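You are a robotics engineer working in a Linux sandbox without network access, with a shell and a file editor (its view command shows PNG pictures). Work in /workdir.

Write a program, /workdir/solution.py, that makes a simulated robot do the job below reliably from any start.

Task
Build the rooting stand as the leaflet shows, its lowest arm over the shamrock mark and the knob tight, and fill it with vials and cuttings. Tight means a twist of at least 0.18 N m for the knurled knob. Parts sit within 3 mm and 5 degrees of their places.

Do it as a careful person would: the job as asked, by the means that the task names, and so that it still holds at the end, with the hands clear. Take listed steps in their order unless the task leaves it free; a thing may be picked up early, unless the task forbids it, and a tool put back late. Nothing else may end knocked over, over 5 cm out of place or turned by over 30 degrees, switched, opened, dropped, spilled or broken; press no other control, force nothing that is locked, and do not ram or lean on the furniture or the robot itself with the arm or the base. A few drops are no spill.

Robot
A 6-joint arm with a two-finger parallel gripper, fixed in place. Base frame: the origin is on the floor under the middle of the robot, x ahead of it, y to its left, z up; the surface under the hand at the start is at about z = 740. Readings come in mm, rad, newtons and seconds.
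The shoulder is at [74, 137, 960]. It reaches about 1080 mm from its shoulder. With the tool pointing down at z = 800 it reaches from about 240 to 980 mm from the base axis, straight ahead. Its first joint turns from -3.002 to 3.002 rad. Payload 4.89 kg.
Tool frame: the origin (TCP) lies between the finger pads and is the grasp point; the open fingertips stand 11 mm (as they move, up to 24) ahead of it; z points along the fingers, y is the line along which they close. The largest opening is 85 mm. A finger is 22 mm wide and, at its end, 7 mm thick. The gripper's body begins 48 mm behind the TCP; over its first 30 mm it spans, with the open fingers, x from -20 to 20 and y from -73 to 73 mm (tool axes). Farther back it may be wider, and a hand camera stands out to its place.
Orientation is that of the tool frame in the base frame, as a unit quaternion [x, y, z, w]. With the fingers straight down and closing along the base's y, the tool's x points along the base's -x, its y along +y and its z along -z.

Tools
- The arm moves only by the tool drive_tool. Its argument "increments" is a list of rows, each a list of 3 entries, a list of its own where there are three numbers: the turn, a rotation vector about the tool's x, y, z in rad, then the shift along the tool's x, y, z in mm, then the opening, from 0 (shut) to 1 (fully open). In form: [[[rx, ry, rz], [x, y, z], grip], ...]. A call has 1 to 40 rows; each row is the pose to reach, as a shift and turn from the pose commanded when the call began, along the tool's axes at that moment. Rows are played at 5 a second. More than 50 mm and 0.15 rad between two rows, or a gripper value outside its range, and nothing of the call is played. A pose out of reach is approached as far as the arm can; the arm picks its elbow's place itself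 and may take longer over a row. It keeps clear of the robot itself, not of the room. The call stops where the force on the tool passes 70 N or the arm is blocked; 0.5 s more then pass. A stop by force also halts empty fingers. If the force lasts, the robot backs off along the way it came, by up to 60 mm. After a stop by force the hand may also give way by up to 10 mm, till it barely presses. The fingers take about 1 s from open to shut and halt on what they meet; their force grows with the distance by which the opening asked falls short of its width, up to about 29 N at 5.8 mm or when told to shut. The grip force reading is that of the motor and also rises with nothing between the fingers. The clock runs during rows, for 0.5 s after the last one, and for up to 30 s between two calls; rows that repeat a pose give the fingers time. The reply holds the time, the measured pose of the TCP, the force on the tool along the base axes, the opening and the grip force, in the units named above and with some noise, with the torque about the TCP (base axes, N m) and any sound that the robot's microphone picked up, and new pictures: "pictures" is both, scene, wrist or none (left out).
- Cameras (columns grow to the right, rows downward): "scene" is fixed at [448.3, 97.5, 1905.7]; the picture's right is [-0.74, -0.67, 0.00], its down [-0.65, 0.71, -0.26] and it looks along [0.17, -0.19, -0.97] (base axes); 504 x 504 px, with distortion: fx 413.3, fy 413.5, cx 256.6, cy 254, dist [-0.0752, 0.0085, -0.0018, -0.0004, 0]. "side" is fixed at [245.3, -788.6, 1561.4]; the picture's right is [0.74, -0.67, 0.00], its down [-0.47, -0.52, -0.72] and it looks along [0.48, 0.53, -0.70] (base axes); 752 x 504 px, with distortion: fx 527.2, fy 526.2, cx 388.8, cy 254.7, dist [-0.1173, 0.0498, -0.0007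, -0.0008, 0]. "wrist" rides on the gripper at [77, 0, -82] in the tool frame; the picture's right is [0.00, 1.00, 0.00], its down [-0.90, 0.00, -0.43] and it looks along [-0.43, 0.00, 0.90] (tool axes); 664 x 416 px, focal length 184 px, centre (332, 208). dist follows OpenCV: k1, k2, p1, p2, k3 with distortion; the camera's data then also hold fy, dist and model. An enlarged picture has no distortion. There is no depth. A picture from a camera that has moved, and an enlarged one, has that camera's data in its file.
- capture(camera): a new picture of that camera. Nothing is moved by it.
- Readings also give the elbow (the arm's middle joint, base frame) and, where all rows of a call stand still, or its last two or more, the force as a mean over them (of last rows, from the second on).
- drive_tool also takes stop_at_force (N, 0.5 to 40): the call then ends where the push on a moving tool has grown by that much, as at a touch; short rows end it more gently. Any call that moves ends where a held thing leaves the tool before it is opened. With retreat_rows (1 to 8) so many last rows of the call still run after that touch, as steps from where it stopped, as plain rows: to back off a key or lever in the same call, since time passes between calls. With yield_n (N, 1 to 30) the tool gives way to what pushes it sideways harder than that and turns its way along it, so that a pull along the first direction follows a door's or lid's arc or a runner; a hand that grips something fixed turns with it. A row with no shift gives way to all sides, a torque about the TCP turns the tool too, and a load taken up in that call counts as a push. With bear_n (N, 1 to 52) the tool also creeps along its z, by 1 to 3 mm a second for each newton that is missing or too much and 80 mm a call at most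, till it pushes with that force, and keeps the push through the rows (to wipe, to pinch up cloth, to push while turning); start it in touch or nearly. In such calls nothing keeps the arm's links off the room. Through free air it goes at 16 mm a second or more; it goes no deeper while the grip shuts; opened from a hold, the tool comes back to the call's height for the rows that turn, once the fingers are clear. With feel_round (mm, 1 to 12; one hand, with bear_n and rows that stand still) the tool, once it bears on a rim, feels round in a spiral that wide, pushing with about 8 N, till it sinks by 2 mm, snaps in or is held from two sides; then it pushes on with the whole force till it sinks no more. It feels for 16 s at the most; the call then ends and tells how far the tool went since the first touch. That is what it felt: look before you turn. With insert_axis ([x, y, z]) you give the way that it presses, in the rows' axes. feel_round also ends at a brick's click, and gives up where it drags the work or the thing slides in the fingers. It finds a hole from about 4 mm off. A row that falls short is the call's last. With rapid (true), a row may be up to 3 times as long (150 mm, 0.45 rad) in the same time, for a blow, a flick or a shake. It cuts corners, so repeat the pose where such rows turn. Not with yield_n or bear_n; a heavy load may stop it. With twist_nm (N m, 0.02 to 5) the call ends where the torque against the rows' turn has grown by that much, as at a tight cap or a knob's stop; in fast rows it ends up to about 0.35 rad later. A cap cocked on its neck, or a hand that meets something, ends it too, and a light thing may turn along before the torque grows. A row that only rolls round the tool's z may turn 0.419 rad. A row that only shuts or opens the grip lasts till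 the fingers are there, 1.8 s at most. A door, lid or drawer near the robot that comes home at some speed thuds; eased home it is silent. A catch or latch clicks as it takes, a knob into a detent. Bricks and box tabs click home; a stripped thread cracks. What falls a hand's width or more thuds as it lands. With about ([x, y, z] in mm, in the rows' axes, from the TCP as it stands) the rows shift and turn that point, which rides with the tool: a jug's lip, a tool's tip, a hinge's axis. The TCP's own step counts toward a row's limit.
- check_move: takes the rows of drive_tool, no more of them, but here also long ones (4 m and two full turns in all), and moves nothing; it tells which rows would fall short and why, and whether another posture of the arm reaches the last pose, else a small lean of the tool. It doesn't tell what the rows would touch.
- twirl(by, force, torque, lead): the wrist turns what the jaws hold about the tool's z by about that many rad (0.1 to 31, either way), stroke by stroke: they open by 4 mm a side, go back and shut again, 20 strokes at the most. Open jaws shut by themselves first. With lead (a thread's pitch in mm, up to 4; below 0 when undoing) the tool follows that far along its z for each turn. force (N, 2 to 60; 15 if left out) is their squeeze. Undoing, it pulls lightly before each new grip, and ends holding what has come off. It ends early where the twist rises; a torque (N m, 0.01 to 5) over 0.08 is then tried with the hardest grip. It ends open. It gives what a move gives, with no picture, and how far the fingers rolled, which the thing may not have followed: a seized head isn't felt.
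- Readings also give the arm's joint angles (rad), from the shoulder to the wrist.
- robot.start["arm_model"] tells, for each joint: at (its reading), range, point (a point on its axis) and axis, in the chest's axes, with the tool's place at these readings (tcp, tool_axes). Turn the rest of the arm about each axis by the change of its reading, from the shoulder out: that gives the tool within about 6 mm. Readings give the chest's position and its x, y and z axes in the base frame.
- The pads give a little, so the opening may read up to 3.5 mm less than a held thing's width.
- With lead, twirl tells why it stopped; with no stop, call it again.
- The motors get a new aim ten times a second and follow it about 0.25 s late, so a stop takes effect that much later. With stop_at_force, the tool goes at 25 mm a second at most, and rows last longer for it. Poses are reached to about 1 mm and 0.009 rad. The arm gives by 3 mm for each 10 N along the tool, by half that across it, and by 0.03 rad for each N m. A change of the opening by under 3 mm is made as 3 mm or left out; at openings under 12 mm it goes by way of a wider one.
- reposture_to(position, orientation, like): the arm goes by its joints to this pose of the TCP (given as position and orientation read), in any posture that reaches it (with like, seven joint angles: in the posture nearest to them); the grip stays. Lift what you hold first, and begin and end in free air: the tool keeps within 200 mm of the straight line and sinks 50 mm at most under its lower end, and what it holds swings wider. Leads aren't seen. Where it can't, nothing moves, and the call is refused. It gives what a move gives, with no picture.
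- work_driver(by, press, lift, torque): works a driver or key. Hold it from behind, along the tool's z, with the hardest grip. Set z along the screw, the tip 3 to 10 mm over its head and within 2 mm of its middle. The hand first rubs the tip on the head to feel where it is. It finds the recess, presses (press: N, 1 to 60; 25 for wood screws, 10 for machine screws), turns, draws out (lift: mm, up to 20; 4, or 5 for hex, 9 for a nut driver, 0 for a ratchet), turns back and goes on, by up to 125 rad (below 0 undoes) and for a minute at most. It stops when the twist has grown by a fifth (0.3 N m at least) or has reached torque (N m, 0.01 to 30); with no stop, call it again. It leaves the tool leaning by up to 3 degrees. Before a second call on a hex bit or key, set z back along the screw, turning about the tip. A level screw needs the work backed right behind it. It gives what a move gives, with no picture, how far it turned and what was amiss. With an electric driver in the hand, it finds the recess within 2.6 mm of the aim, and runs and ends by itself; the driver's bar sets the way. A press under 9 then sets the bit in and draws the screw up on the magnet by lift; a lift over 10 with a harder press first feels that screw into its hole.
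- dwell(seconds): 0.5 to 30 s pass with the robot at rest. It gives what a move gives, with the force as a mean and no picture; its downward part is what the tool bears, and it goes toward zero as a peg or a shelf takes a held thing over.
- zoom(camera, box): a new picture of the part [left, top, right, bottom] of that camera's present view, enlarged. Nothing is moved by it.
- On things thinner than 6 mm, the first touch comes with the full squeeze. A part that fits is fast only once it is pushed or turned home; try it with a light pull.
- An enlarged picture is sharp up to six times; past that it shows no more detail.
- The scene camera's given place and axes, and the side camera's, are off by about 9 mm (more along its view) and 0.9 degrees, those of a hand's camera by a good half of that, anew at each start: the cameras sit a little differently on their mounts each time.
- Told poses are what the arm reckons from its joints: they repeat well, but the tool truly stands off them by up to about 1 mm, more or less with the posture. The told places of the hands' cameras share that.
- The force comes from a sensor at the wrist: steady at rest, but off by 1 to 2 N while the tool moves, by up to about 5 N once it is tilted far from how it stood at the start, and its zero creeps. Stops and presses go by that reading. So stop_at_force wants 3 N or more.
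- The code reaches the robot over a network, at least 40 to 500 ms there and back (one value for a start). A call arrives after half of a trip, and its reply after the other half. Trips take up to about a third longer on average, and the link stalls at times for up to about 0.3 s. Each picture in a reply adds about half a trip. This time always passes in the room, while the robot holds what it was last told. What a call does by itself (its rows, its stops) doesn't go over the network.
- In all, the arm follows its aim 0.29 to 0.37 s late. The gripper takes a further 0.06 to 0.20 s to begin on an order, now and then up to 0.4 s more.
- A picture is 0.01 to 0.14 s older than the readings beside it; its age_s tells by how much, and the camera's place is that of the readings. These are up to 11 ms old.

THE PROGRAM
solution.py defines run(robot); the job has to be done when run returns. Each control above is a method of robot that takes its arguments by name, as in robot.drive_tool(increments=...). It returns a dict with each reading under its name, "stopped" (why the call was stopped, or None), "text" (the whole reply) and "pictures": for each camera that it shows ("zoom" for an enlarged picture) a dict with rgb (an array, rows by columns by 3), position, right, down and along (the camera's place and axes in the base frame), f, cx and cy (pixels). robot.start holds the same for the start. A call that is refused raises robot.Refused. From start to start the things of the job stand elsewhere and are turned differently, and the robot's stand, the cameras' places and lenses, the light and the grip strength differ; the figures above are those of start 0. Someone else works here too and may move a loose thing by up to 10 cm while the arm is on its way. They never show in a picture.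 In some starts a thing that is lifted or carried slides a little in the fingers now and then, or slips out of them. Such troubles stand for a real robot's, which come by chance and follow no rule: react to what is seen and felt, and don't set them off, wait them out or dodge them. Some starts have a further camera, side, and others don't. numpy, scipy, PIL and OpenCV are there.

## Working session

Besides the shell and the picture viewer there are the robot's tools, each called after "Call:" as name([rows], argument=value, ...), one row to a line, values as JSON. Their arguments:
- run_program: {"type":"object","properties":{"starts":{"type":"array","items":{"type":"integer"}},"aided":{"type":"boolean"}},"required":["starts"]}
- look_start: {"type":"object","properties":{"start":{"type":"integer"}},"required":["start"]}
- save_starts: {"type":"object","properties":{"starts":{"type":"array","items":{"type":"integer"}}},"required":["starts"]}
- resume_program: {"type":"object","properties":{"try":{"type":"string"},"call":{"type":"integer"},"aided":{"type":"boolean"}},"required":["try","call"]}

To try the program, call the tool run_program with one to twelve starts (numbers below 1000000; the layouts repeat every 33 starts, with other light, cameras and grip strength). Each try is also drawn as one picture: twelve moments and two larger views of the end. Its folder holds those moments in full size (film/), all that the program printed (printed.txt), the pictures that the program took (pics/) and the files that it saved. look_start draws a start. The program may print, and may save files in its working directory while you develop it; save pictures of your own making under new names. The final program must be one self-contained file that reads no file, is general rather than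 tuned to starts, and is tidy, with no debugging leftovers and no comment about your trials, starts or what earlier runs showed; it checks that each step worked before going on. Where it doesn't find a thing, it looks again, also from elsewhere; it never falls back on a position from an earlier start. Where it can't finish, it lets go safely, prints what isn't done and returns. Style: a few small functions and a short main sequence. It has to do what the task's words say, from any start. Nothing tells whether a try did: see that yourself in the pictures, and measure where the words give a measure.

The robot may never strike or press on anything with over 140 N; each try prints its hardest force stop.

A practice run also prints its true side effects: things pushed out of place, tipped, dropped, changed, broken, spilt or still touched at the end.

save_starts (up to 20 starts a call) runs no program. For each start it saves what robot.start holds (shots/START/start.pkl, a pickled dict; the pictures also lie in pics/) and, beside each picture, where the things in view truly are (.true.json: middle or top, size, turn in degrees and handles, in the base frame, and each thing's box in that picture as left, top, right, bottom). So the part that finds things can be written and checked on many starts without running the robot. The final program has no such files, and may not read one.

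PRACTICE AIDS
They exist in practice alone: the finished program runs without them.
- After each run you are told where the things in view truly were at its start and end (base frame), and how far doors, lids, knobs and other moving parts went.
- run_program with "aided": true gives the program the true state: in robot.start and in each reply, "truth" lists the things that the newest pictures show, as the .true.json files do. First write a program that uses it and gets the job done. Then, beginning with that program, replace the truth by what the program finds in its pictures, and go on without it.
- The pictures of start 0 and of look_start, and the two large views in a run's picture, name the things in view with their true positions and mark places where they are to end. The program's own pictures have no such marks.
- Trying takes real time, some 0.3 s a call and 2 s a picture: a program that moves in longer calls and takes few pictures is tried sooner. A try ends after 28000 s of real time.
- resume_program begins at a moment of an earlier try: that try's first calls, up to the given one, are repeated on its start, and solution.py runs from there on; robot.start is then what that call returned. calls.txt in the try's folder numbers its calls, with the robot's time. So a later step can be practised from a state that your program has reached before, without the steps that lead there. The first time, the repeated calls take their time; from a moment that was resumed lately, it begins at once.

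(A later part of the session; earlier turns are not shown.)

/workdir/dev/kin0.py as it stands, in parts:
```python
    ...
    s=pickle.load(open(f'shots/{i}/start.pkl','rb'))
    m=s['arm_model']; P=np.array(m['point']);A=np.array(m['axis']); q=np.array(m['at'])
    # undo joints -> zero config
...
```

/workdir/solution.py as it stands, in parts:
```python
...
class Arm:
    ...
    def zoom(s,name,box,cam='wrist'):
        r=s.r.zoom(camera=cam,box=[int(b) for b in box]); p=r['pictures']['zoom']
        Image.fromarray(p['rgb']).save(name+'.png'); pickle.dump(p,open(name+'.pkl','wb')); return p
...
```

View /workdir/pics/a.png

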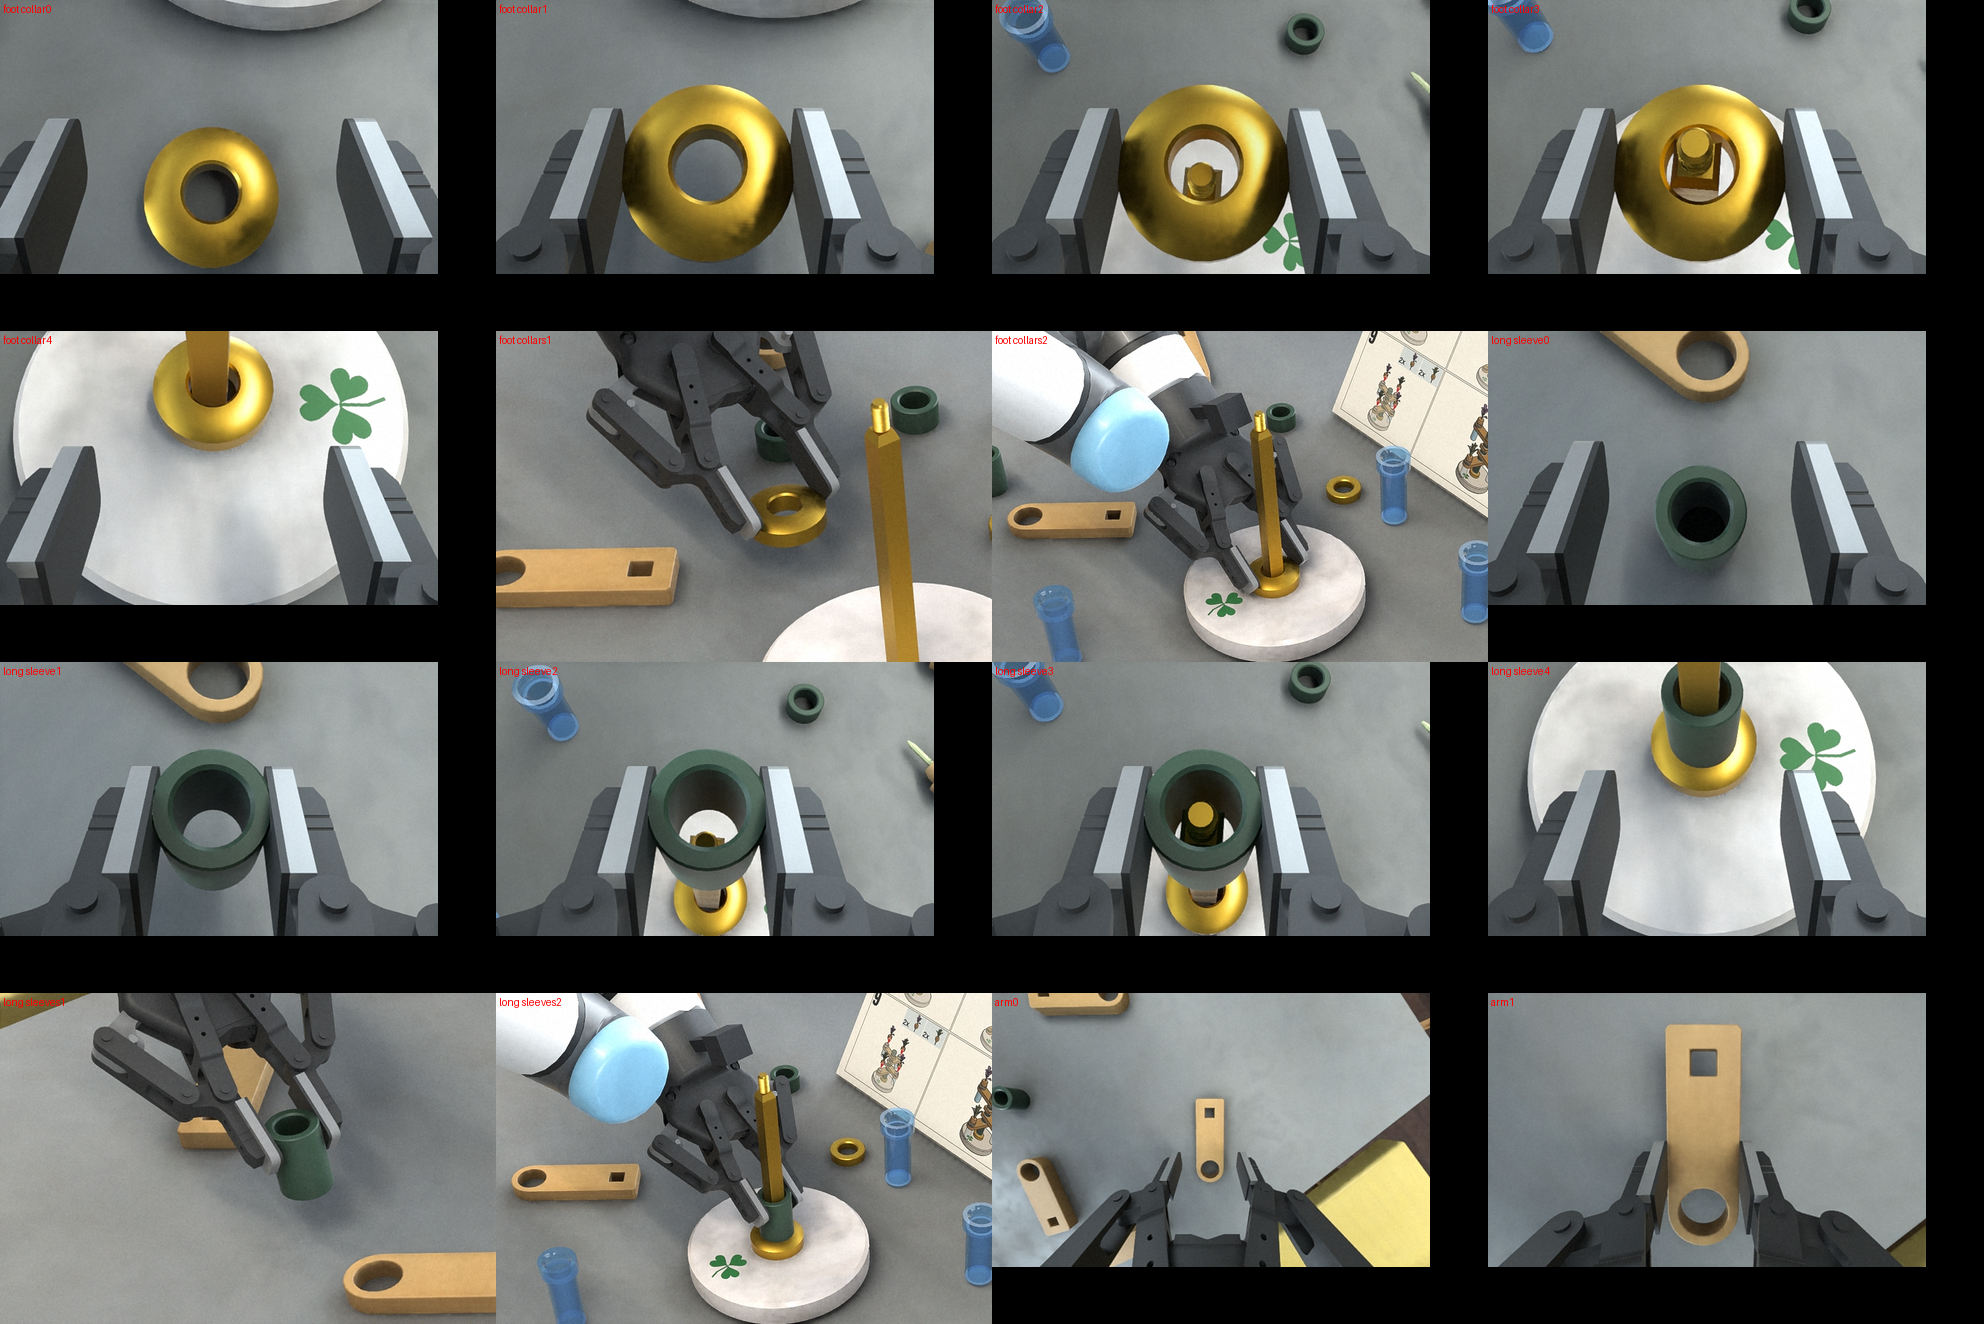

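```bash
cd /workdir; cat > dev/p1_geom.py <<'EOF'
import cv2
import numpy as np
from scipy import ndimage
from scipy.spatial import cKDTree
from scipy.spatial.transform import Rotation

# Lengths are in mm, poses are 4 x 4 matrices in the base frame.
UP = np.array([0.0, 0.0, 1.0])


# ---------------------------------------------------------------- geometry

def turn(axis, degrees):
    """Rotation about the x, y or z axis as a pose; degrees may be an array."""
    angle = np.radians(degrees)
    i, j = {"x": (1, 2), "y": (2, 0), "z": (0, 1)}[axis]
    pose = np.zeros(np.shape(angle) + (4, 4)) + np.eye(4)
    pose[..., i, i] = pose[..., j, j] = np.cos(angle)
    pose[..., j, i], pose[..., i, j] = np.sin(angle), -np.sin(angle)
    return pose


def shift(x=0.0, y=0.0, z=0.0):
    offset = np.stack(np.broadcast_arrays(x, y, z), -1)
    pose = np.zeros(offset.shape[:-1] + (4, 4)) + np.eye(4)
    pose[..., :3, 3] = offset
    return pose


def screw(vector):
    """Pose from a shift and a rotation vector."""
    pose = shift(*vector[:3])
    pose[:3, :3] = Rotation.from_rotvec(vector[3:]).as_matrix()
    return pose


def unscrew(pose):
    return np.r_[pose[:3, 3], Rotation.from_matrix(pose[:3, :3]).as_rotvec()]


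def apply(pose, points):
    return points @ np.swapaxes(pose[..., :3, :3], -1, -2) + pose[..., None, :3, 3]


def pointing(heading, tilt):
    """Tool pointing down, then tilted towards its heading; a positive tilt has the camera on top."""
    return turn("z", heading) @ turn("x", 180) @ turn("y", tilt)


def grid(*axes):
    return [a.ravel() for a in np.meshgrid(*axes, indexing="ij")]


def bearing(vector):
    return np.degrees(np.arctan2(vector[1], vector[0]))


inv, norm = np.linalg.inv, np.linalg.norm


# ---------------------------------------------------------------- the arm

class Kinematics:
    """Closed-form model of the arm in its elbow-up, wrist-down posture."""
    UPPER, FORE, SIDE, WRIST, TOOL = 425.0, 392.0, 134.0, 100.0, 242.0
    MOUNT = turn("x", -90) @ turn("z", 180)

    def __init__(self, start):
        model = start["arm_model"]
        self.shoulder = np.add(start["chest position"], model["point"][0])
        self.low, self.high = np.degrees(np.delete(model["range"], 2, 0)).T + [[4], [-4]]
        self.low[2], self.low[4], self.high[4] = 14, 14, 166

    def joints(self, tool):
        """Joint angles in degrees for tool poses; NaN where out of reach."""
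        wrist = tool[..., :3, 3] - self.TOOL * tool[..., :3, 2] - self.shoulder
        with np.errstate(invalid="ignore"):
            radial = np.sqrt(wrist[..., 0] ** 2 + wrist[..., 1] ** 2 - self.SIDE ** 2)
            pan = np.degrees(np.arctan2(wrist[..., 1], wrist[..., 0]) - np.arctan2(self.SIDE, radial))
            local = turn("z", -pan) @ tool
            pitch = np.arctan2(-local[..., 0, 2], -local[..., 2, 2])
            swing = np.degrees(np.arccos(local[..., 1, 2]))
            out, up = radial - self.WRIST * np.cos(pitch), wrist[..., 2] + self.WRIST * np.sin(pitch)
            elbow = np.arccos((out ** 2 + up ** 2 - self.UPPER ** 2 - self.FORE ** 2) / (2 * self.UPPER * self.FORE))
            lift = np.arctan2(out, up) - np.arctan2(self.FORE * np.sin(elbow), self.UPPER + self.FORE * np.cos(elbow))
            lift, elbow, pitch = np.degrees([lift, elbow, pitch])
            rest = turn("x", swing) @ turn("y", -pitch) @ local @ self.MOUNT.T
            roll = np.degrees(np.arctan2(rest[..., 0, 2], rest[..., 0, 0]))
            q = np.stack([pan, lift, elbow, lift + elbow - pitch, swing, roll], -1)
            valid = ((q > self.low) & (q < self.high)).all(-1, keepdims=True)
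        return np.where(valid, q, np.nan)

    def frames(self, q):
        """Poses of the forearm's end, the wrist link and the tool."""
        fore = (shift(*self.shoulder) @ turn("z", q[..., 0]) @ turn("y", q[..., 1]) @ shift(z=self.UPPER)
                @ turn("y", q[..., 2]) @ shift(z=self.FORE))
        link = fore @ shift(y=self.SIDE) @ turn("y", -q[..., 3])
        tool = (link @ shift(x=self.WRIST) @ turn("x", -q[..., 4]) @ turn("y", q[..., 5])
                @ shift(y=self.TOOL) @ self.MOUNT)
        return fore, link, tool
EOF
cat > dev/t_kin.py <<'EOF'
exec(open('dev/p1_geom.py').read())
import pickle
for i in (0,3,19):
    s=pickle.load(open(f'shots/{i}/start.pkl','rb')); k=Kinematics(s)
    T=shift(*s['position']); T[:3,:3]=Rotation.from_quat(s['orientation']).as_matrix()
    q=k.joints(T); print(np.radians(q).round(3), s['joint angles'], np.abs(k.frames(q)[2]-T).max())
T=shift(727,-47,789.3)@pointing(270,54); k=Kinematics(pickle.load(open(f'shots/0/start.pkl','rb'))); print(np.radians(k.joints(T)))
s=pickle.load(open(f'shots/0/start.pkl','rb'))
for i in range(20):
    s=pickle.load(open(f'shots/{i}/start.pkl','rb'))
    T=shift(*s['position']); T[:3,:3]=Rotation.from_quat(s['orientation']).as_matrix()
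    p=s['pictures']['wrist']; C=np.eye(4); C[:3]=np.c_[p['right'],p['down'],p['along'],p['position']]
    print(i,unscrew(inv(T)@C).round(3), p['f'],p['cx'],p['cy'],[k for k in p if k not in('rgb','right','down','along','position','f','cx','cy')])
EOF
python3 dev/t_kin.py; grep -n "joint angles" -A0 runs/007_start0/printed.txt | head -2; cat runs/007_start0/pics/0*zoom.json | head -c 400
```

```text
[-1.030e-01  1.000e-03  1.790e+00  1.793e+00  1.573e+00 -1.050e-01] [-0.103, 0.002, 0.0, 1.789, 1.792, 1.573, -0.105] 2.220446049250313e-16
[1.352 0.202 1.474 1.675 1.571 1.35 ] [1.353, 0.202, 0.0, 1.473, 1.674, 1.571, 1.351] 2.7000623958883807e-13
[-1.446  0.123  1.688  1.811  1.569 -1.446] [-1.445, 0.124, 0.0, 1.688, 1.812, 1.569, -1.447] 1.1368683772161603e-13
[ 0.02226188  0.858563    1.59669923  2.4246335   2.51293316 -1.532934  ]
0 [ 76.435   0.99  -81.655  -0.347  -0.348   1.541] 184.1 332.0 208.0 ['age_s']
1 [ 76.8    -0.7   -81.4    -0.348  -0.345   1.544] 184.1 332.0 208.0 ['age_s']
2 [ 76.2     0.152 -81.7    -0.35   -0.35    1.543] 184.1 332.0 208.0 ['age_s']
3 [ 77.299   0.555 -81.6    -0.35   -0.35    1.543] 184.1 332.0 208.0 ['age_s']
4 [ 77.      1.    -81.6    -0.35   -0.35    1.542] 184.1 332.0 208.0 ['age_s']
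5 [ 76.698  -0.77  -81.499  -0.348  -0.348   1.543] 184.1 332.0 208.0 ['age_s']
6 [ 76.264  -0.448 -81.448  -0.351  -0.35    1.544] 184.1 332.0 208.0 ['age_s']
7 [ 76.2     0.    -81.7    -0.348  -0.348   1.542] 184.1 332.0 208.0 ['age_s']
8 [ 77.6     0.    -80.8    -0.349  -0.346   1.542] 184.1 332.0 208.0 ['age_s']
9 [ 77.3    -0.8   -81.6    -0.348  -0.349   1.543] 184.1 332.0 208.0 ['age_s']
10 [ 77.5     0.4   -81.8    -0.348  -0.348   1.542] 184.1 332.0 208.0 ['age_s']
11 [ 76.2    -0.4   -81.5    -0.35   -0.349   1.542] 184.1 332.0 208.0 ['age_s']
12 [ 76.337  -0.3   -81.353  -0.348  -0.35    1.542] 184.1 332.0 208.0 ['age_s']
13 [ 76.8     0.637 -81.501  -0.348  -0.349   1.545] 184.1 332.0 208.0 ['age_s']
14 [ 76.562  -0.553 -81.647  -0.352  -0.349   1.541] 184.1 332.0 208.0 ['age_s']
15 [ 7.780e+01 -7.000e-03 -8.140e+01 -3.480e-01 -3.480e-01  1.543e+00] 184.1 332.0 208.0 ['age_s']
16 [ 76.7     0.437 -81.501  -0.349  -0.348   1.541] 184.1 332.0 208.0 ['age_s']
17 [ 77.163   0.6   -81.646  -0.35   -0.351   1.543] 184.1 332.0 208.0 ['age_s']
18 [ 76.3    -0.3   -81.5    -0.35   -0.348   1.542] 184.1 332.0 208.0 ['age_s']
19 [ 76.037  -0.1   -81.652  -0.348  -0.347   1.542] 184.1 332.0 208.0 ['age_s']
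{"position": [753.1, 111.6, 913.1], "right": [-1.0, -0.0017, 0.0014], "down": [-0.0022, 0.8783, -0.4781], "along": [-0.0005, -0.4781, -0.8783], "f": 736.2, "cx": 332.0, "cy": 40.0, "age_s": 0.046}{"position": [753.1, 111.3, 903.0], "right": [-1.0, -0.0013, 0.0007], "down": [-0.0015, 0.8785, -0.4776], "along": [-0.0001, -0.4776, -0.8785], "f": 736.2, "cx": 332.0, "cy": 40.0, "age_s": 0.026}{"positi
```

```bash
cd /workdir; cat dev/p1_geom.py > solution.py; cat >> solution.py <<'EOF'
import pickle
def reading(r):
    T=shift(*r['position']); T[:3,:3]=Rotation.from_quat(r['orientation']).as_matrix(); return T
class H:
    def __init__(s,robot):
        s.r=robot; s.k=Kinematics(robot.start); s.aim=reading(robot.start); s.views=[]; s.last=robot.start
    def go(s,T):
        q0,q1=s.k.joints(s.aim),s.k.joints(T)
        if np.isnan(q1).any(): print('unreachable'); return False
        for n in range(1,200):
            P=s.k.frames(np.linspace(q0,q1,n+1))[2]
            d=np.array([unscrew(inv(a)@b) for a,b in zip(P,P[1:])])
            if norm(d[:,:3],axis=1).max()<48 and norm(d[:,3:],axis=1).max()<.145: break
        P=list(P[1:])+[T]
        while P:
            c,P=P[:40],P[40:]
            rows=[[u[3:].tolist(),u[:3].tolist(),1] for u in (unscrew(inv(s.aim)@p) for p in c)]
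            s.last=s.r.drive_tool(increments=rows); s.aim=c[-1]
        return True
    def shot(s,name,box):
        r=s.r.zoom(camera='wrist',box=[float(b) for b in box]) if box is not None else s.r.capture(camera='wrist')
        p=list(r['pictures'].values())[0]
        s.views.append(dict(name=name,pic=p,tool=reading(s.last),truth=r.get('truth'),keys=list(r),clock=s.last['clock']))
        return r
LENS=shift(77,0,-81.6)@turn('y',-25.5)@turn('z',90)
def run(robot):
    h=H(robot); base=h.k.shoulder
    az=bearing(h.aim[:3,3]-base)
    h.go(shift(*base[:2])@turn('z',az)@shift(480,0,1200)@pointing(180,0)); r=h.shot('over',None)
    f=[t for t in robot.start['truth'] if t['name']=='marble foot'][0]['centre']
    az=bearing(f-base)
    for hd,t in [(270,0),(300,50),(180,0),(90,0),(60,50),(135,-10)]:
        C=shift(f[0],f[1],850)@pointing(az+hd,t)@LENS; C[:3,3]=[f[0],f[1],850]; C=C@shift(z=-260)
        if h.go(C@inv(LENS)):
            r=h.shot('cal',[332-160,208-100,332+160,208+100])
            ff=[t for t in r.get('truth') or [] if t['name']=='marble foot']
            if ff: f=ff[0]['centre']
    for k,d in enumerate((-54,-27,0,27,54)):
        for r,t in [(480,0),(720,-12)][::1 if k%2 else -1]:
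            if h.go(shift(*base[:2])@turn('z',az+d)@shift(r,0,1110)@pointing(180,t)): h.shot('survey',[332-200,0,332+200,250])
    pickle.dump(dict(views=h.views,start={k:v for k,v in robot.start.items() if k!='pictures'}),open('views.pkl','wb'))
EOF
```

```text
(no output)
```

Call:
run_program(starts=[1,3,4,12,14,15,16,19], aided=true)

```text
start 1: the program ran to its end; ended at 52 s after 34 calls; force stops 0; side effects: none; picture: runs/008_start1/film.png
truly, at the start (base frame, mm): marble foot middle [199.0, 443.0, 838.0], turned 59.0 degrees; foot collar middle [-70.0, 802.0, 746.0], turned -43.0 degrees; long sleeve middle [270.0, 577.0, 760.0], turned -51.0 degrees; oak arm middle [106.0, 772.0, 746.0], turned 134.0 degrees; spacer ring middle [151.0, 678.0, 748.0], turned -129.0 degrees; oak arm middle [36.0, 490.0, 746.0], turned -149.0 degrees; spacer ring middle [283.0, 828.0, 748.0], turned 69.0 degrees; oak arm middle [150.0, 841.0, 746.0], turned -60.0 degrees; spacer ring middle [54.0, 625.0, 748.0], turned 68.0 degrees; oak arm middle [301.0, 964.0, 746.0], turned -161.0 degrees; top washer middle [224.0, 749.0, 744.0], turned -156.0 degrees; blue vial middle [542.0, 185.0, 776.0], turned -3.0 degrees; spider plantlet middle [338.0, 206.0, 754.0], turned 149.0 degrees; blue vial middle [715.0, 416.0, 776.0], turned -77.0 degrees; purple cutting middle [508.0, 477.0, 770.0], turned -124.0 degrees; blue vial middle [383.0, 619.0, 776.0], turned 111.0 degrees
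truly, at the end (base frame, mm): marble foot middle [199.0, 443.0, 838.0], turned 59.0 degrees; foot collar middle [-70.0, 802.0, 746.0], turned -43.0 degrees; long sleeve middle [270.0, 577.0, 760.0], turned -51.0 degrees; oak arm middle [106.0, 772.0, 746.0], turned 134.0 degrees; spacer ring middle [151.0, 678.0, 748.0], turned -129.0 degrees; oak arm middle [36.0, 490.0, 746.0], turned -149.0 degrees; spacer ring middle [283.0, 828.0, 748.0], turned 69.0 degrees; oak arm middle [150.0, 841.0, 746.0], turned -60.0 degrees; spacer ring middle [54.0, 625.0, 748.0], turned 68.0 degrees; oak arm middle [301.0, 964.0, 746.0], turned -161.0 degrees; top washer middle [224.0, 749.0, 744.0], turned -156.0 degrees; blue vial middle [542.0, 185.0, 776.0], turned -3.0 degrees; spider plantlet middle [338.0, 206.0, 754.0], turned 149.0 degrees; blue vial middle [715.0, 416.0, 776.0], turned -77.0 degrees; purple cutting middle [508.0, 477.0, 770.0], turned -124.0 degrees; blue vial middle [383.0, 619.0, 776.0], turned 111.0 degrees

start 3: the program ran to its end; ended at 59 s after 34 calls; force stops 0; side effects: none; picture: runs/008_start3/film.png
truly, at the start (base frame, mm): marble foot middle [503.0, 463.0, 838.0], turned -49.0 degrees; foot collar middle [159.0, 453.0, 746.0], turned -124.0 degrees; long sleeve middle [385.0, 422.0, 760.0], turned 149.0 degrees; oak arm middle [30.0, 601.0, 746.0], turned -130.0 degrees; spacer ring middle [146.0, 718.0, 748.0], turned 144.0 degrees; oak arm middle [304.0, 787.0, 746.0], turned 151.0 degrees; spacer ring middle [151.0, 627.0, 748.0], turned 130.0 degrees; oak arm middle [9.0, 795.0, 746.0], turned -23.0 degrees; spacer ring middle [66.0, 467.0, 748.0], turned 161.0 degrees; oak arm middle [389.0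, 593.0, 746.0], turned -43.0 degrees; top washer middle [301.0, 681.0, 744.0], turned 80.0 degrees; blue vial middle [532.0, 246.0, 776.0], turned 120.0 degrees; spider plantlet middle [800.0, 584.0, 753.0], turned -9.0 degrees; blue vial middle [632.0, 147.0, 776.0], turned 10.0 degrees; purple cutting middle [658.0, 384.0, 770.0], turned 48.0 degrees; blue vial middle [460.0, 329.0, 776.0], turned 109.0 degrees
truly, at the end (base frame, mm): marble foot middle [503.0, 463.0, 838.0], turned -49.0 degrees; foot collar middle [159.0, 453.0, 746.0], turned -124.0 degrees; long sleeve middle [385.0, 422.0, 760.0], turned 149.0 degrees; oak arm middle [30.0, 601.0, 746.0], turned -130.0 degrees; spacer ring middle [146.0, 718.0, 748.0], turned 144.0 degrees; oak arm middle [304.0, 787.0, 746.0], turned 151.0 degrees; spacer ring middle [151.0, 627.0, 748.0], turned 130.0 degrees; oak arm middle [9.0, 795.0, 746.0], turned -23.0 degrees; spacer ring middle [66.0, 467.0, 748.0], turned 161.0 degrees; oak arm middle [389.0, 593.0, 746.0], turned -43.0 degrees; top washer middle [301.0, 681.0, 744.0], turned 80.0 degrees; blue vial middle [532.0, 246.0, 776.0], turned 120.0 degrees; spider plantlet middle [800.0, 584.0, 753.0], turned -9.0 degrees; blue vial middle [632.0, 147.0, 776.0], turned 10.0 degrees; purple cutting middle [658.0, 384.0, 770.0], turned 48.0 degrees; blue vial middle [460.0, 329.0, 776.0], turned 109.0 degrees

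start 4: the program ran to its end; ended at 47 s after 34 calls; force stops 0; side effects: none; picture: runs/008_start4/film.png
truly, at the start (base frame, mm): marble foot middle [388.0, 552.0, 838.0], turned -54.0 degrees; foot collar middle [244.0, 609.0, 746.0], turned -2.0 degrees; long sleeve middle [221.0, 766.0, 760.0], turned 163.0 degrees; oak arm middle [113.0, 834.0, 746.0], turned -60.0 degrees; spacer ring middle [205.0, 467.0, 748.0], turned -103.0 degrees; oak arm middle [92.0, 592.0, 746.0], turned 94.0 degrees; spacer ring middle [466.0, 664.0, 748.0], turned 80.0 degrees; oak arm middle [226.0, 890.0, 746.0], turned -63.0 degrees; spacer ring middle [265.0, 723.0, 748.0], turned 48.0 degrees; oak arm middle [343.0, 966.0, 746.0], turned 148.0 degrees; top washer middle [191.0, 702.0, 744.0], turned 83.0 degrees; blue vial middle [305.0, 346.0, 776.0], turned 163.0 degrees; spider plantlet middle [282.0, 273.0, 757.0], turned 16.0 degrees; blue vial middle [366.0, 357.0, 776.0], turned 135.0 degrees; purple cutting middle [644.0, 362.0, 770.0], turned -135.0 degrees; blue vial middle [773.0, 215.0, 776.0], turned 156.0 degrees
truly, at the end (base frame, mm): marble foot middle [388.0, 552.0, 838.0], turned -54.0 degrees; foot collar middle [244.0, 609.0, 746.0], turned -2.0 degrees; long sleeve middle [221.0, 766.0, 760.0], turned 163.0 degrees; oak arm middle [113.0, 834.0, 746.0], turned -60.0 degrees; spacer ring middle [205.0, 467.0, 748.0], turned -103.0 degrees; oak arm middle [92.0, 592.0, 746.0], turned 94.0 degrees; spacer ring middle [466.0, 664.0, 748.0], turned 80.0 degrees; oak arm middle [226.0, 890.0, 746.0], turned -63.0 degrees; spacer ring middle [265.0, 723.0, 748.0], turned 48.0 degrees; oak arm middle [343.0, 966.0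, 746.0], turned 148.0 degrees; top washer middle [191.0, 702.0, 744.0], turned 83.0 degrees; blue vial middle [305.0, 346.0, 776.0], turned 163.0 degrees; spider plantlet middle [282.0, 273.0, 757.0], turned 16.0 degrees; blue vial middle [366.0, 357.0, 776.0], turned 135.0 degrees; purple cutting middle [644.0, 362.0, 770.0], turned -135.0 degrees; blue vial middle [773.0, 215.0, 776.0], turned 156.0 degrees

start 12: the program ran to its end; ended at 48 s after 34 calls; force stops 0; side effects: none; picture: runs/008_start12/film.png
truly, at the start (base frame, mm): marble foot middle [635.0, 230.0, 838.0], turned -90.0 degrees; foot collar middle [478.0, 289.0, 746.0], turned 166.0 degrees; long sleeve middle [681.0, 351.0, 760.0], turned -73.0 degrees; oak arm middle [352.0, 525.0, 746.0], turned 107.0 degrees; spacer ring middle [597.0, 447.0, 748.0], turned -61.0 degrees; oak arm middle [724.0, 466.0, 746.0], turned 3.0 degrees; spacer ring middle [848.0, 489.0, 748.0], turned -152.0 degrees; oak arm middle [575.0, 678.0, 746.0], turned 168.0 degrees; spacer ring middle [573.0, 536.0, 748.0], turned 157.0 degrees; oak arm middle [926.0, 550.0, 746.0], turned 5.0 degrees; top washer middle [726.0, 696.0, 744.0], turned -21.0 degrees; blue vial middle [415.0, 121.0, 776.0], turned -118.0 degrees; spider plantlet middle [764.0, 105.0, 753.0], turned -99.0 degrees; blue vial middle [766.0, 191.0, 776.0], turned 145.0 degrees; purple cutting middle [567.0, -189.0, 756.0], turned 89.0 degrees; blue vial middle [528.0, -220.0, 776.0], turned 46.0 degrees
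truly, at the end (base frame, mm): marble foot middle [635.0, 230.0, 838.0], turned -90.0 degrees; foot collar middle [478.0, 289.0, 746.0], turned 166.0 degrees; long sleeve middle [681.0, 351.0, 760.0], turned -73.0 degrees; oak arm middle [352.0, 525.0, 746.0], turned 107.0 degrees; spacer ring middle [597.0, 447.0, 748.0], turned -61.0 degrees; oak arm middle [724.0, 466.0, 746.0], turned 3.0 degrees; spacer ring middle [848.0, 489.0, 748.0], turned -152.0 degrees; oak arm middle [575.0, 678.0, 746.0], turned 168.0 degrees; spacer ring middle [573.0, 536.0, 748.0], turned 157.0 degrees; oak arm middle [926.0, 550.0, 746.0], turned 5.0 degrees; top washer middle [726.0, 696.0, 744.0], turned -21.0 degrees; blue vial middle [415.0, 121.0, 776.0], turned -118.0 degrees; spider plantlet middle [764.0, 105.0, 753.0], turned -99.0 degrees; blue vial middle [766.0, 191.0, 776.0], turned 145.0 degrees; purple cutting middle [567.0, -189.0, 756.0], turned 89.0 degrees; blue vial middle [528.0, -220.0, 776.0], turned 46.0 degrees

start 14: the program ran to its end; ended at 46 s after 34 calls; force stops 0; side effects: none; picture: runs/008_start14/film.png
truly, at the start (base frame, mm): marble foot middle [735.0, -323.0, 838.0], turned -126.0 degrees; foot collar middle [648.0, -157.0, 746.0], turned -54.0 degrees; long sleeve middle [903.0, 105.0, 760.0], turned -61.0 degrees; oak arm middle [736.0, -76.0, 746.0], turned -122.0 degrees; spacer ring middle [916.0, -214.0, 748.0], turned -149.0 degrees; oak arm middle [870.0, 6.0, 746.0], turned 122.0 degrees; spacer ring middle [783.0, 84.0, 748.0], turned -38.0 degrees; oak arm middle [977.0, -84.0, 746.0], turned 175.0 degrees; spacer ring middle [546.0, -69.0, 748.0], turned -67.0 degrees; oak arm middle [1087.0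, -296.0, 746.0], turned -45.0 degrees; top washer middle [799.0, -196.0, 744.0], turned 180.0 degrees; blue vial middle [573.0, -565.0, 776.0], turned -146.0 degrees; spider plantlet middle [435.0, -418.0, 773.0], turned 62.0 degrees; blue vial middle [362.0, -589.0, 776.0], turned 73.0 degrees; purple cutting middle [277.0, -413.0, 757.0], turned -50.0 degrees; blue vial middle [628.0, -227.0, 776.0], turned -134.0 degrees
truly, at the end (base frame, mm): marble foot middle [735.0, -323.0, 838.0], turned -126.0 degrees; foot collar middle [648.0, -157.0, 746.0], turned -54.0 degrees; long sleeve middle [903.0, 105.0, 760.0], turned -61.0 degrees; oak arm middle [736.0, -76.0, 746.0], turned -122.0 degrees; spacer ring middle [916.0, -214.0, 748.0], turned -149.0 degrees; oak arm middle [870.0, 6.0, 746.0], turned 122.0 degrees; spacer ring middle [783.0, 84.0, 748.0], turned -38.0 degrees; oak arm middle [977.0, -84.0, 746.0], turned 175.0 degrees; spacer ring middle [546.0, -69.0, 748.0], turned -67.0 degrees; oak arm middle [1087.0, -296.0, 746.0], turned -45.0 degrees; top washer middle [799.0, -196.0, 744.0], turned 180.0 degrees; blue vial middle [573.0, -565.0, 776.0], turned -146.0 degrees; spider plantlet middle [435.0, -418.0, 773.0], turned 62.0 degrees; blue vial middle [362.0, -589.0, 776.0], turned 73.0 degrees; purple cutting middle [277.0, -413.0, 757.0], turned -50.0 degrees; blue vial middle [628.0, -227.0, 776.0], turned -134.0 degrees

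start 15: the program ran to its end; ended at 49 s after 34 calls; force stops 0; side effects: none; picture: runs/008_start15/film.png
truly, at the start (base frame, mm): marble foot middle [617.0, 104.0, 838.0], turned -88.0 degrees; foot collar middle [493.0, 93.0, 746.0], turned -37.0 degrees; long sleeve middle [583.0, 395.0, 760.0], turned -138.0 degrees; oak arm middle [466.0, 244.0, 746.0], turned 100.0 degrees; spacer ring middle [652.0, 564.0, 748.0], turned -118.0 degrees; oak arm middle [588.0, 286.0, 746.0], turned 3.0 degrees; spacer ring middle [371.0, 245.0, 748.0], turned 172.0 degrees; oak arm middle [953.0, 421.0, 746.0], turned 63.0 degrees; spacer ring middle [733.0, 116.0, 748.0], turned -94.0 degrees; oak arm middle [786.0, 476.0, 746.0], turned -161.0 degrees; top washer middle [579.0, 454.0, 744.0], turned 96.0 degrees; blue vial middle [838.0, -166.0, 776.0], turned 148.0 degrees; spider plantlet middle [326.0, -61.0, 753.0], turned 99.0 degrees; blue vial middle [410.0, -249.0, 776.0], turned 63.0 degrees; purple cutting middle [732.0, 75.0, 756.0], turned 29.0 degrees; blue vial middle [763.0, -344.0, 776.0], turned 134.0 degrees
truly, at the end (base frame, mm): marble foot middle [617.0, 104.0, 838.0], turned -88.0 degrees; foot collar middle [493.0, 93.0, 746.0], turned -37.0 degrees; long sleeve middle [583.0, 395.0, 760.0], turned -138.0 degrees; oak arm middle [466.0, 244.0, 746.0], turned 100.0 degrees; spacer ring middle [652.0, 564.0, 748.0], turned -118.0 degrees; oak arm middle [588.0, 286.0, 746.0], turned 3.0 degrees; spacer ring middle [371.0, 245.0, 748.0], turned 172.0 degrees; oak arm middle [953.0, 421.0, 746.0], turned 63.0 degrees; spacer ring middle [733.0, 116.0, 748.0], turned -94.0 degrees; oak arm middle [786.0,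 476.0, 746.0], turned -161.0 degrees; top washer middle [579.0, 454.0, 744.0], turned 96.0 degrees; blue vial middle [838.0, -166.0, 776.0], turned 148.0 degrees; spider plantlet middle [326.0, -61.0, 753.0], turned 99.0 degrees; blue vial middle [410.0, -249.0, 776.0], turned 63.0 degrees; purple cutting middle [732.0, 75.0, 756.0], turned 29.0 degrees; blue vial middle [763.0, -344.0, 776.0], turned 134.0 degrees

start 16: the program ran to its end; ended at 57 s after 34 calls; force stops 0; side effects: none; picture: runs/008_start16/film.png
truly, at the start (base frame, mm): marble foot middle [421.0, 553.0, 838.0], turned -40.0 degrees; foot collar middle [137.0, 792.0, 746.0], turned 40.0 degrees; long sleeve middle [493.0, 663.0, 760.0], turned 108.0 degrees; oak arm middle [228.0, 979.0, 746.0], turned -83.0 degrees; spacer ring middle [263.0, 626.0, 748.0], turned -38.0 degrees; oak arm middle [62.0, 910.0, 746.0], turned 3.0 degrees; spacer ring middle [242.0, 532.0, 748.0], turned -56.0 degrees; oak arm middle [324.0, 723.0, 746.0], turned 44.0 degrees; spacer ring middle [160.0, 567.0, 748.0], turned 7.0 degrees; oak arm middle [296.0, 839.0, 746.0], turned -155.0 degrees; top washer middle [215.0, 666.0, 744.0], turned 35.0 degrees; blue vial middle [314.0, 497.0, 776.0], turned -61.0 degrees; spider plantlet middle [464.0, 291.0, 753.0], turned -51.0 degrees; blue vial middle [263.0, 360.0, 776.0], turned -92.0 degrees; purple cutting middle [731.0, 530.0, 757.0], turned -63.0 degrees; blue vial middle [728.0, 486.0, 776.0], turned -115.0 degrees
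truly, at the end (base frame, mm): marble foot middle [421.0, 553.0, 838.0], turned -40.0 degrees; foot collar middle [137.0, 792.0, 746.0], turned 40.0 degrees; long sleeve middle [493.0, 663.0, 760.0], turned 108.0 degrees; oak arm middle [228.0, 979.0, 746.0], turned -83.0 degrees; spacer ring middle [263.0, 626.0, 748.0], turned -38.0 degrees; oak arm middle [62.0, 910.0, 746.0], turned 3.0 degrees; spacer ring middle [242.0, 532.0, 748.0], turned -56.0 degrees; oak arm middle [324.0, 723.0, 746.0], turned 44.0 degrees; spacer ring middle [160.0, 567.0, 748.0], turned 7.0 degrees; oak arm middle [296.0, 839.0, 746.0], turned -155.0 degrees; top washer middle [215.0, 666.0, 744.0], turned 35.0 degrees; blue vial middle [314.0, 497.0, 776.0], turned -61.0 degrees; spider plantlet middle [464.0, 291.0, 753.0], turned -51.0 degrees; blue vial middle [263.0, 360.0, 776.0], turned -92.0 degrees; purple cutting middle [731.0, 530.0, 757.0], turned -63.0 degrees; blue vial middle [728.0, 486.0, 776.0], turned -115.0 degrees

start 19: the program ran to its end; ended at 49 s after 34 calls; force stops 0; side effects: none; picture: runs/008_start19/film.png
truly, at the start (base frame, mm): marble foot middle [662.0, -449.0, 838.0], turned 3.0 degrees; foot collar middle [804.0, -218.0, 746.0], turned -139.0 degrees; long sleeve middle [767.0, -140.0, 760.0], turned 79.0 degrees; oak arm middle [586.0, -94.0, 746.0], turned -158.0 degrees; spacer ring middle [724.0, 5.0, 748.0], turned 168.0 degrees; oak arm middle [856.0, -89.0, 746.0], turned -59.0 degrees; spacer ring middle [705.0, -258.0, 748.0], turned -87.0 degrees; oak arm middle [1020.0, -312.0, 746.0], turned -99.0 degrees; spacer ring middle [874.0, -263.0, 748.0], turned 54.0 degrees; oak arm middle [954.0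, -213.0, 746.0], turned -124.0 degrees; top washer middle [678.0, -199.0, 744.0], turned -36.0 degrees; blue vial middle [502.0, -332.0, 776.0], turned 74.0 degrees; spider plantlet middle [431.0, -468.0, 753.0], turned 145.0 degrees; blue vial middle [541.0, -771.0, 776.0], turned -17.0 degrees; purple cutting middle [217.0, -491.0, 757.0], turned -22.0 degrees; blue vial middle [304.0, -713.0, 776.0], turned 166.0 degrees
truly, at the end (base frame, mm): marble foot middle [662.0, -449.0, 838.0], turned 3.0 degrees; foot collar middle [804.0, -218.0, 746.0], turned -139.0 degrees; long sleeve middle [767.0, -140.0, 760.0], turned 79.0 degrees; oak arm middle [586.0, -94.0, 746.0], turned -158.0 degrees; spacer ring middle [724.0, 5.0, 748.0], turned 168.0 degrees; oak arm middle [856.0, -89.0, 746.0], turned -59.0 degrees; spacer ring middle [705.0, -258.0, 748.0], turned -87.0 degrees; oak arm middle [1020.0, -312.0, 746.0], turned -99.0 degrees; spacer ring middle [874.0, -263.0, 748.0], turned 54.0 degrees; oak arm middle [954.0, -213.0, 746.0], turned -124.0 degrees; top washer middle [678.0, -199.0, 744.0], turned -36.0 degrees; blue vial middle [502.0, -332.0, 776.0], turned 74.0 degrees; spider plantlet middle [431.0, -468.0, 753.0], turned 145.0 degrees; blue vial middle [541.0, -771.0, 776.0], turned -17.0 degrees; purple cutting middle [217.0, -491.0, 757.0], turned -22.0 degrees; blue vial middle [304.0, -713.0, 776.0], turned 166.0 degrees
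```

```bash
cd /workdir; ls -l --time-style=full-iso runs/*/views.pkl
```

```text
-rw-r--r-- 1 agent agent 14140987 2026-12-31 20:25:20.183888872 +0000 runs/008_start1/views.pkl
-rw-r--r-- 1 agent agent 14140997 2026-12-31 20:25:18.011888792 +0000 runs/008_start12/views.pkl
-rw-r--r-- 1 agent agent 14140994 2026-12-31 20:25:03.911888277 +0000 runs/008_start14/views.pkl
-rw-r--r-- 1 agent agent 14140999 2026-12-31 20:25:05.571888338 +0000 runs/008_start15/views.pkl
-rw-r--r-- 1 agent agent 14140989 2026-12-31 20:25:21.367888915 +0000 runs/008_start16/views.pkl
-rw-r--r-- 1 agent agent 14140993 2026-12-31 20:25:06.163888359 +0000 runs/008_start19/views.pkl
-rw-r--r-- 1 agent agent 14140989 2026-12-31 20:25:22.163888944 +0000 runs/008_start3/views.pkl
-rw-r--r-- 1 agent agent 14140987 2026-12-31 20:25:06.047888355 +0000 runs/008_start4/views.pkl
```

```bash
cd /workdir; cat > dev/t_show.py <<'EOF'
exec(open('dev/p1_geom.py').read())
import pickle
from PIL import Image
d=pickle.load(open('runs/008_start4/views.pkl','rb'))
for v in d['views']:
    p=v['pic']; C=np.eye(4); C[:3]=np.c_[p['right'],p['down'],p['along'],p['position']]
    print(v['name'],unscrew(inv(v['tool'])@C).round(3).tolist(), p['f'],p['cx'],p['cy'],p['rgb'].shape)
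print(d['views'][3]['keys'])
ims=[v['pic']['rgb'] for v in d['views']][1:]
M=np.zeros((416*4,664*4,3),np.uint8)
for k,i in enumerate(ims): M[k//4*416:k//4*416+i.shape[0],k%4*664:k%4*664+i.shape[1]]=i
Image.fromarray(M).resize((1992,1248),Image.LANCZOS).save('pics/a.png')
EOF
python3 dev/t_show.py
```

```text
over [75.795, 0.19, -81.55, -0.347, -0.349, 1.541] 184.1 332.0 208.0 (416, 664, 3)
cal [76.533, -0.854, -81.604, -0.348, -0.348, 1.542] 381.9 332.0 208.0 (416, 664, 3)
cal [77.312, -0.661, -81.19, -0.348, -0.349, 1.543] 381.9 332.0 208.0 (416, 664, 3)
cal [75.807, 0.277, -81.775, -0.348, -0.349, 1.542] 381.9 332.0 208.0 (416, 664, 3)
cal [77.002, 0.596, -81.4, -0.35, -0.348, 1.541] 381.9 332.0 208.0 (416, 664, 3)
cal [77.181, 0.561, -81.131, -0.351, -0.346, 1.541] 381.9 332.0 208.0 (416, 664, 3)
cal [76.257, 0.548, -81.615, -0.351, -0.349, 1.544] 381.9 332.0 208.0 (416, 664, 3)
survey [76.617, 0.783, -81.56, -0.35, -0.351, 1.542] 305.5 332.0 345.3 (416, 664, 3)
survey [76.352, 0.614, -81.494, -0.351, -0.349, 1.543] 305.5 332.0 345.3 (416, 664, 3)
survey [76.247, 0.386, -81.459, -0.35, -0.35, 1.542] 305.5 332.0 345.3 (416, 664, 3)
survey [76.066, 0.74, -81.415, -0.351, -0.349, 1.541] 305.5 332.0 345.3 (416, 664, 3)
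survey [75.863, 0.274, -81.582, -0.35, -0.349, 1.543] 305.5 332.0 345.3 (416, 664, 3)
survey [76.046, 0.103, -81.598, -0.35, -0.348, 1.541] 305.5 332.0 345.3 (416, 664, 3)
survey [76.269, -0.462, -81.785, -0.351, -0.35, 1.541] 305.5 332.0 345.3 (416, 664, 3)
survey [76.099, -0.025, -81.528, -0.349, -0.35, 1.542] 305.5 332.0 345.3 (416, 664, 3)
survey [76.29, -0.55, -81.344, -0.349, -0.35, 1.541] 305.5 332.0 345.3 (416, 664, 3)
survey [76.056, -0.738, -81.2, -0.347, -0.351, 1.542] 305.5 332.0 345.3 (416, 664, 3)
['stopped', 'text', '2.07 times; it has an f, cx and cy of its own', 'truth', 'pictures']
```

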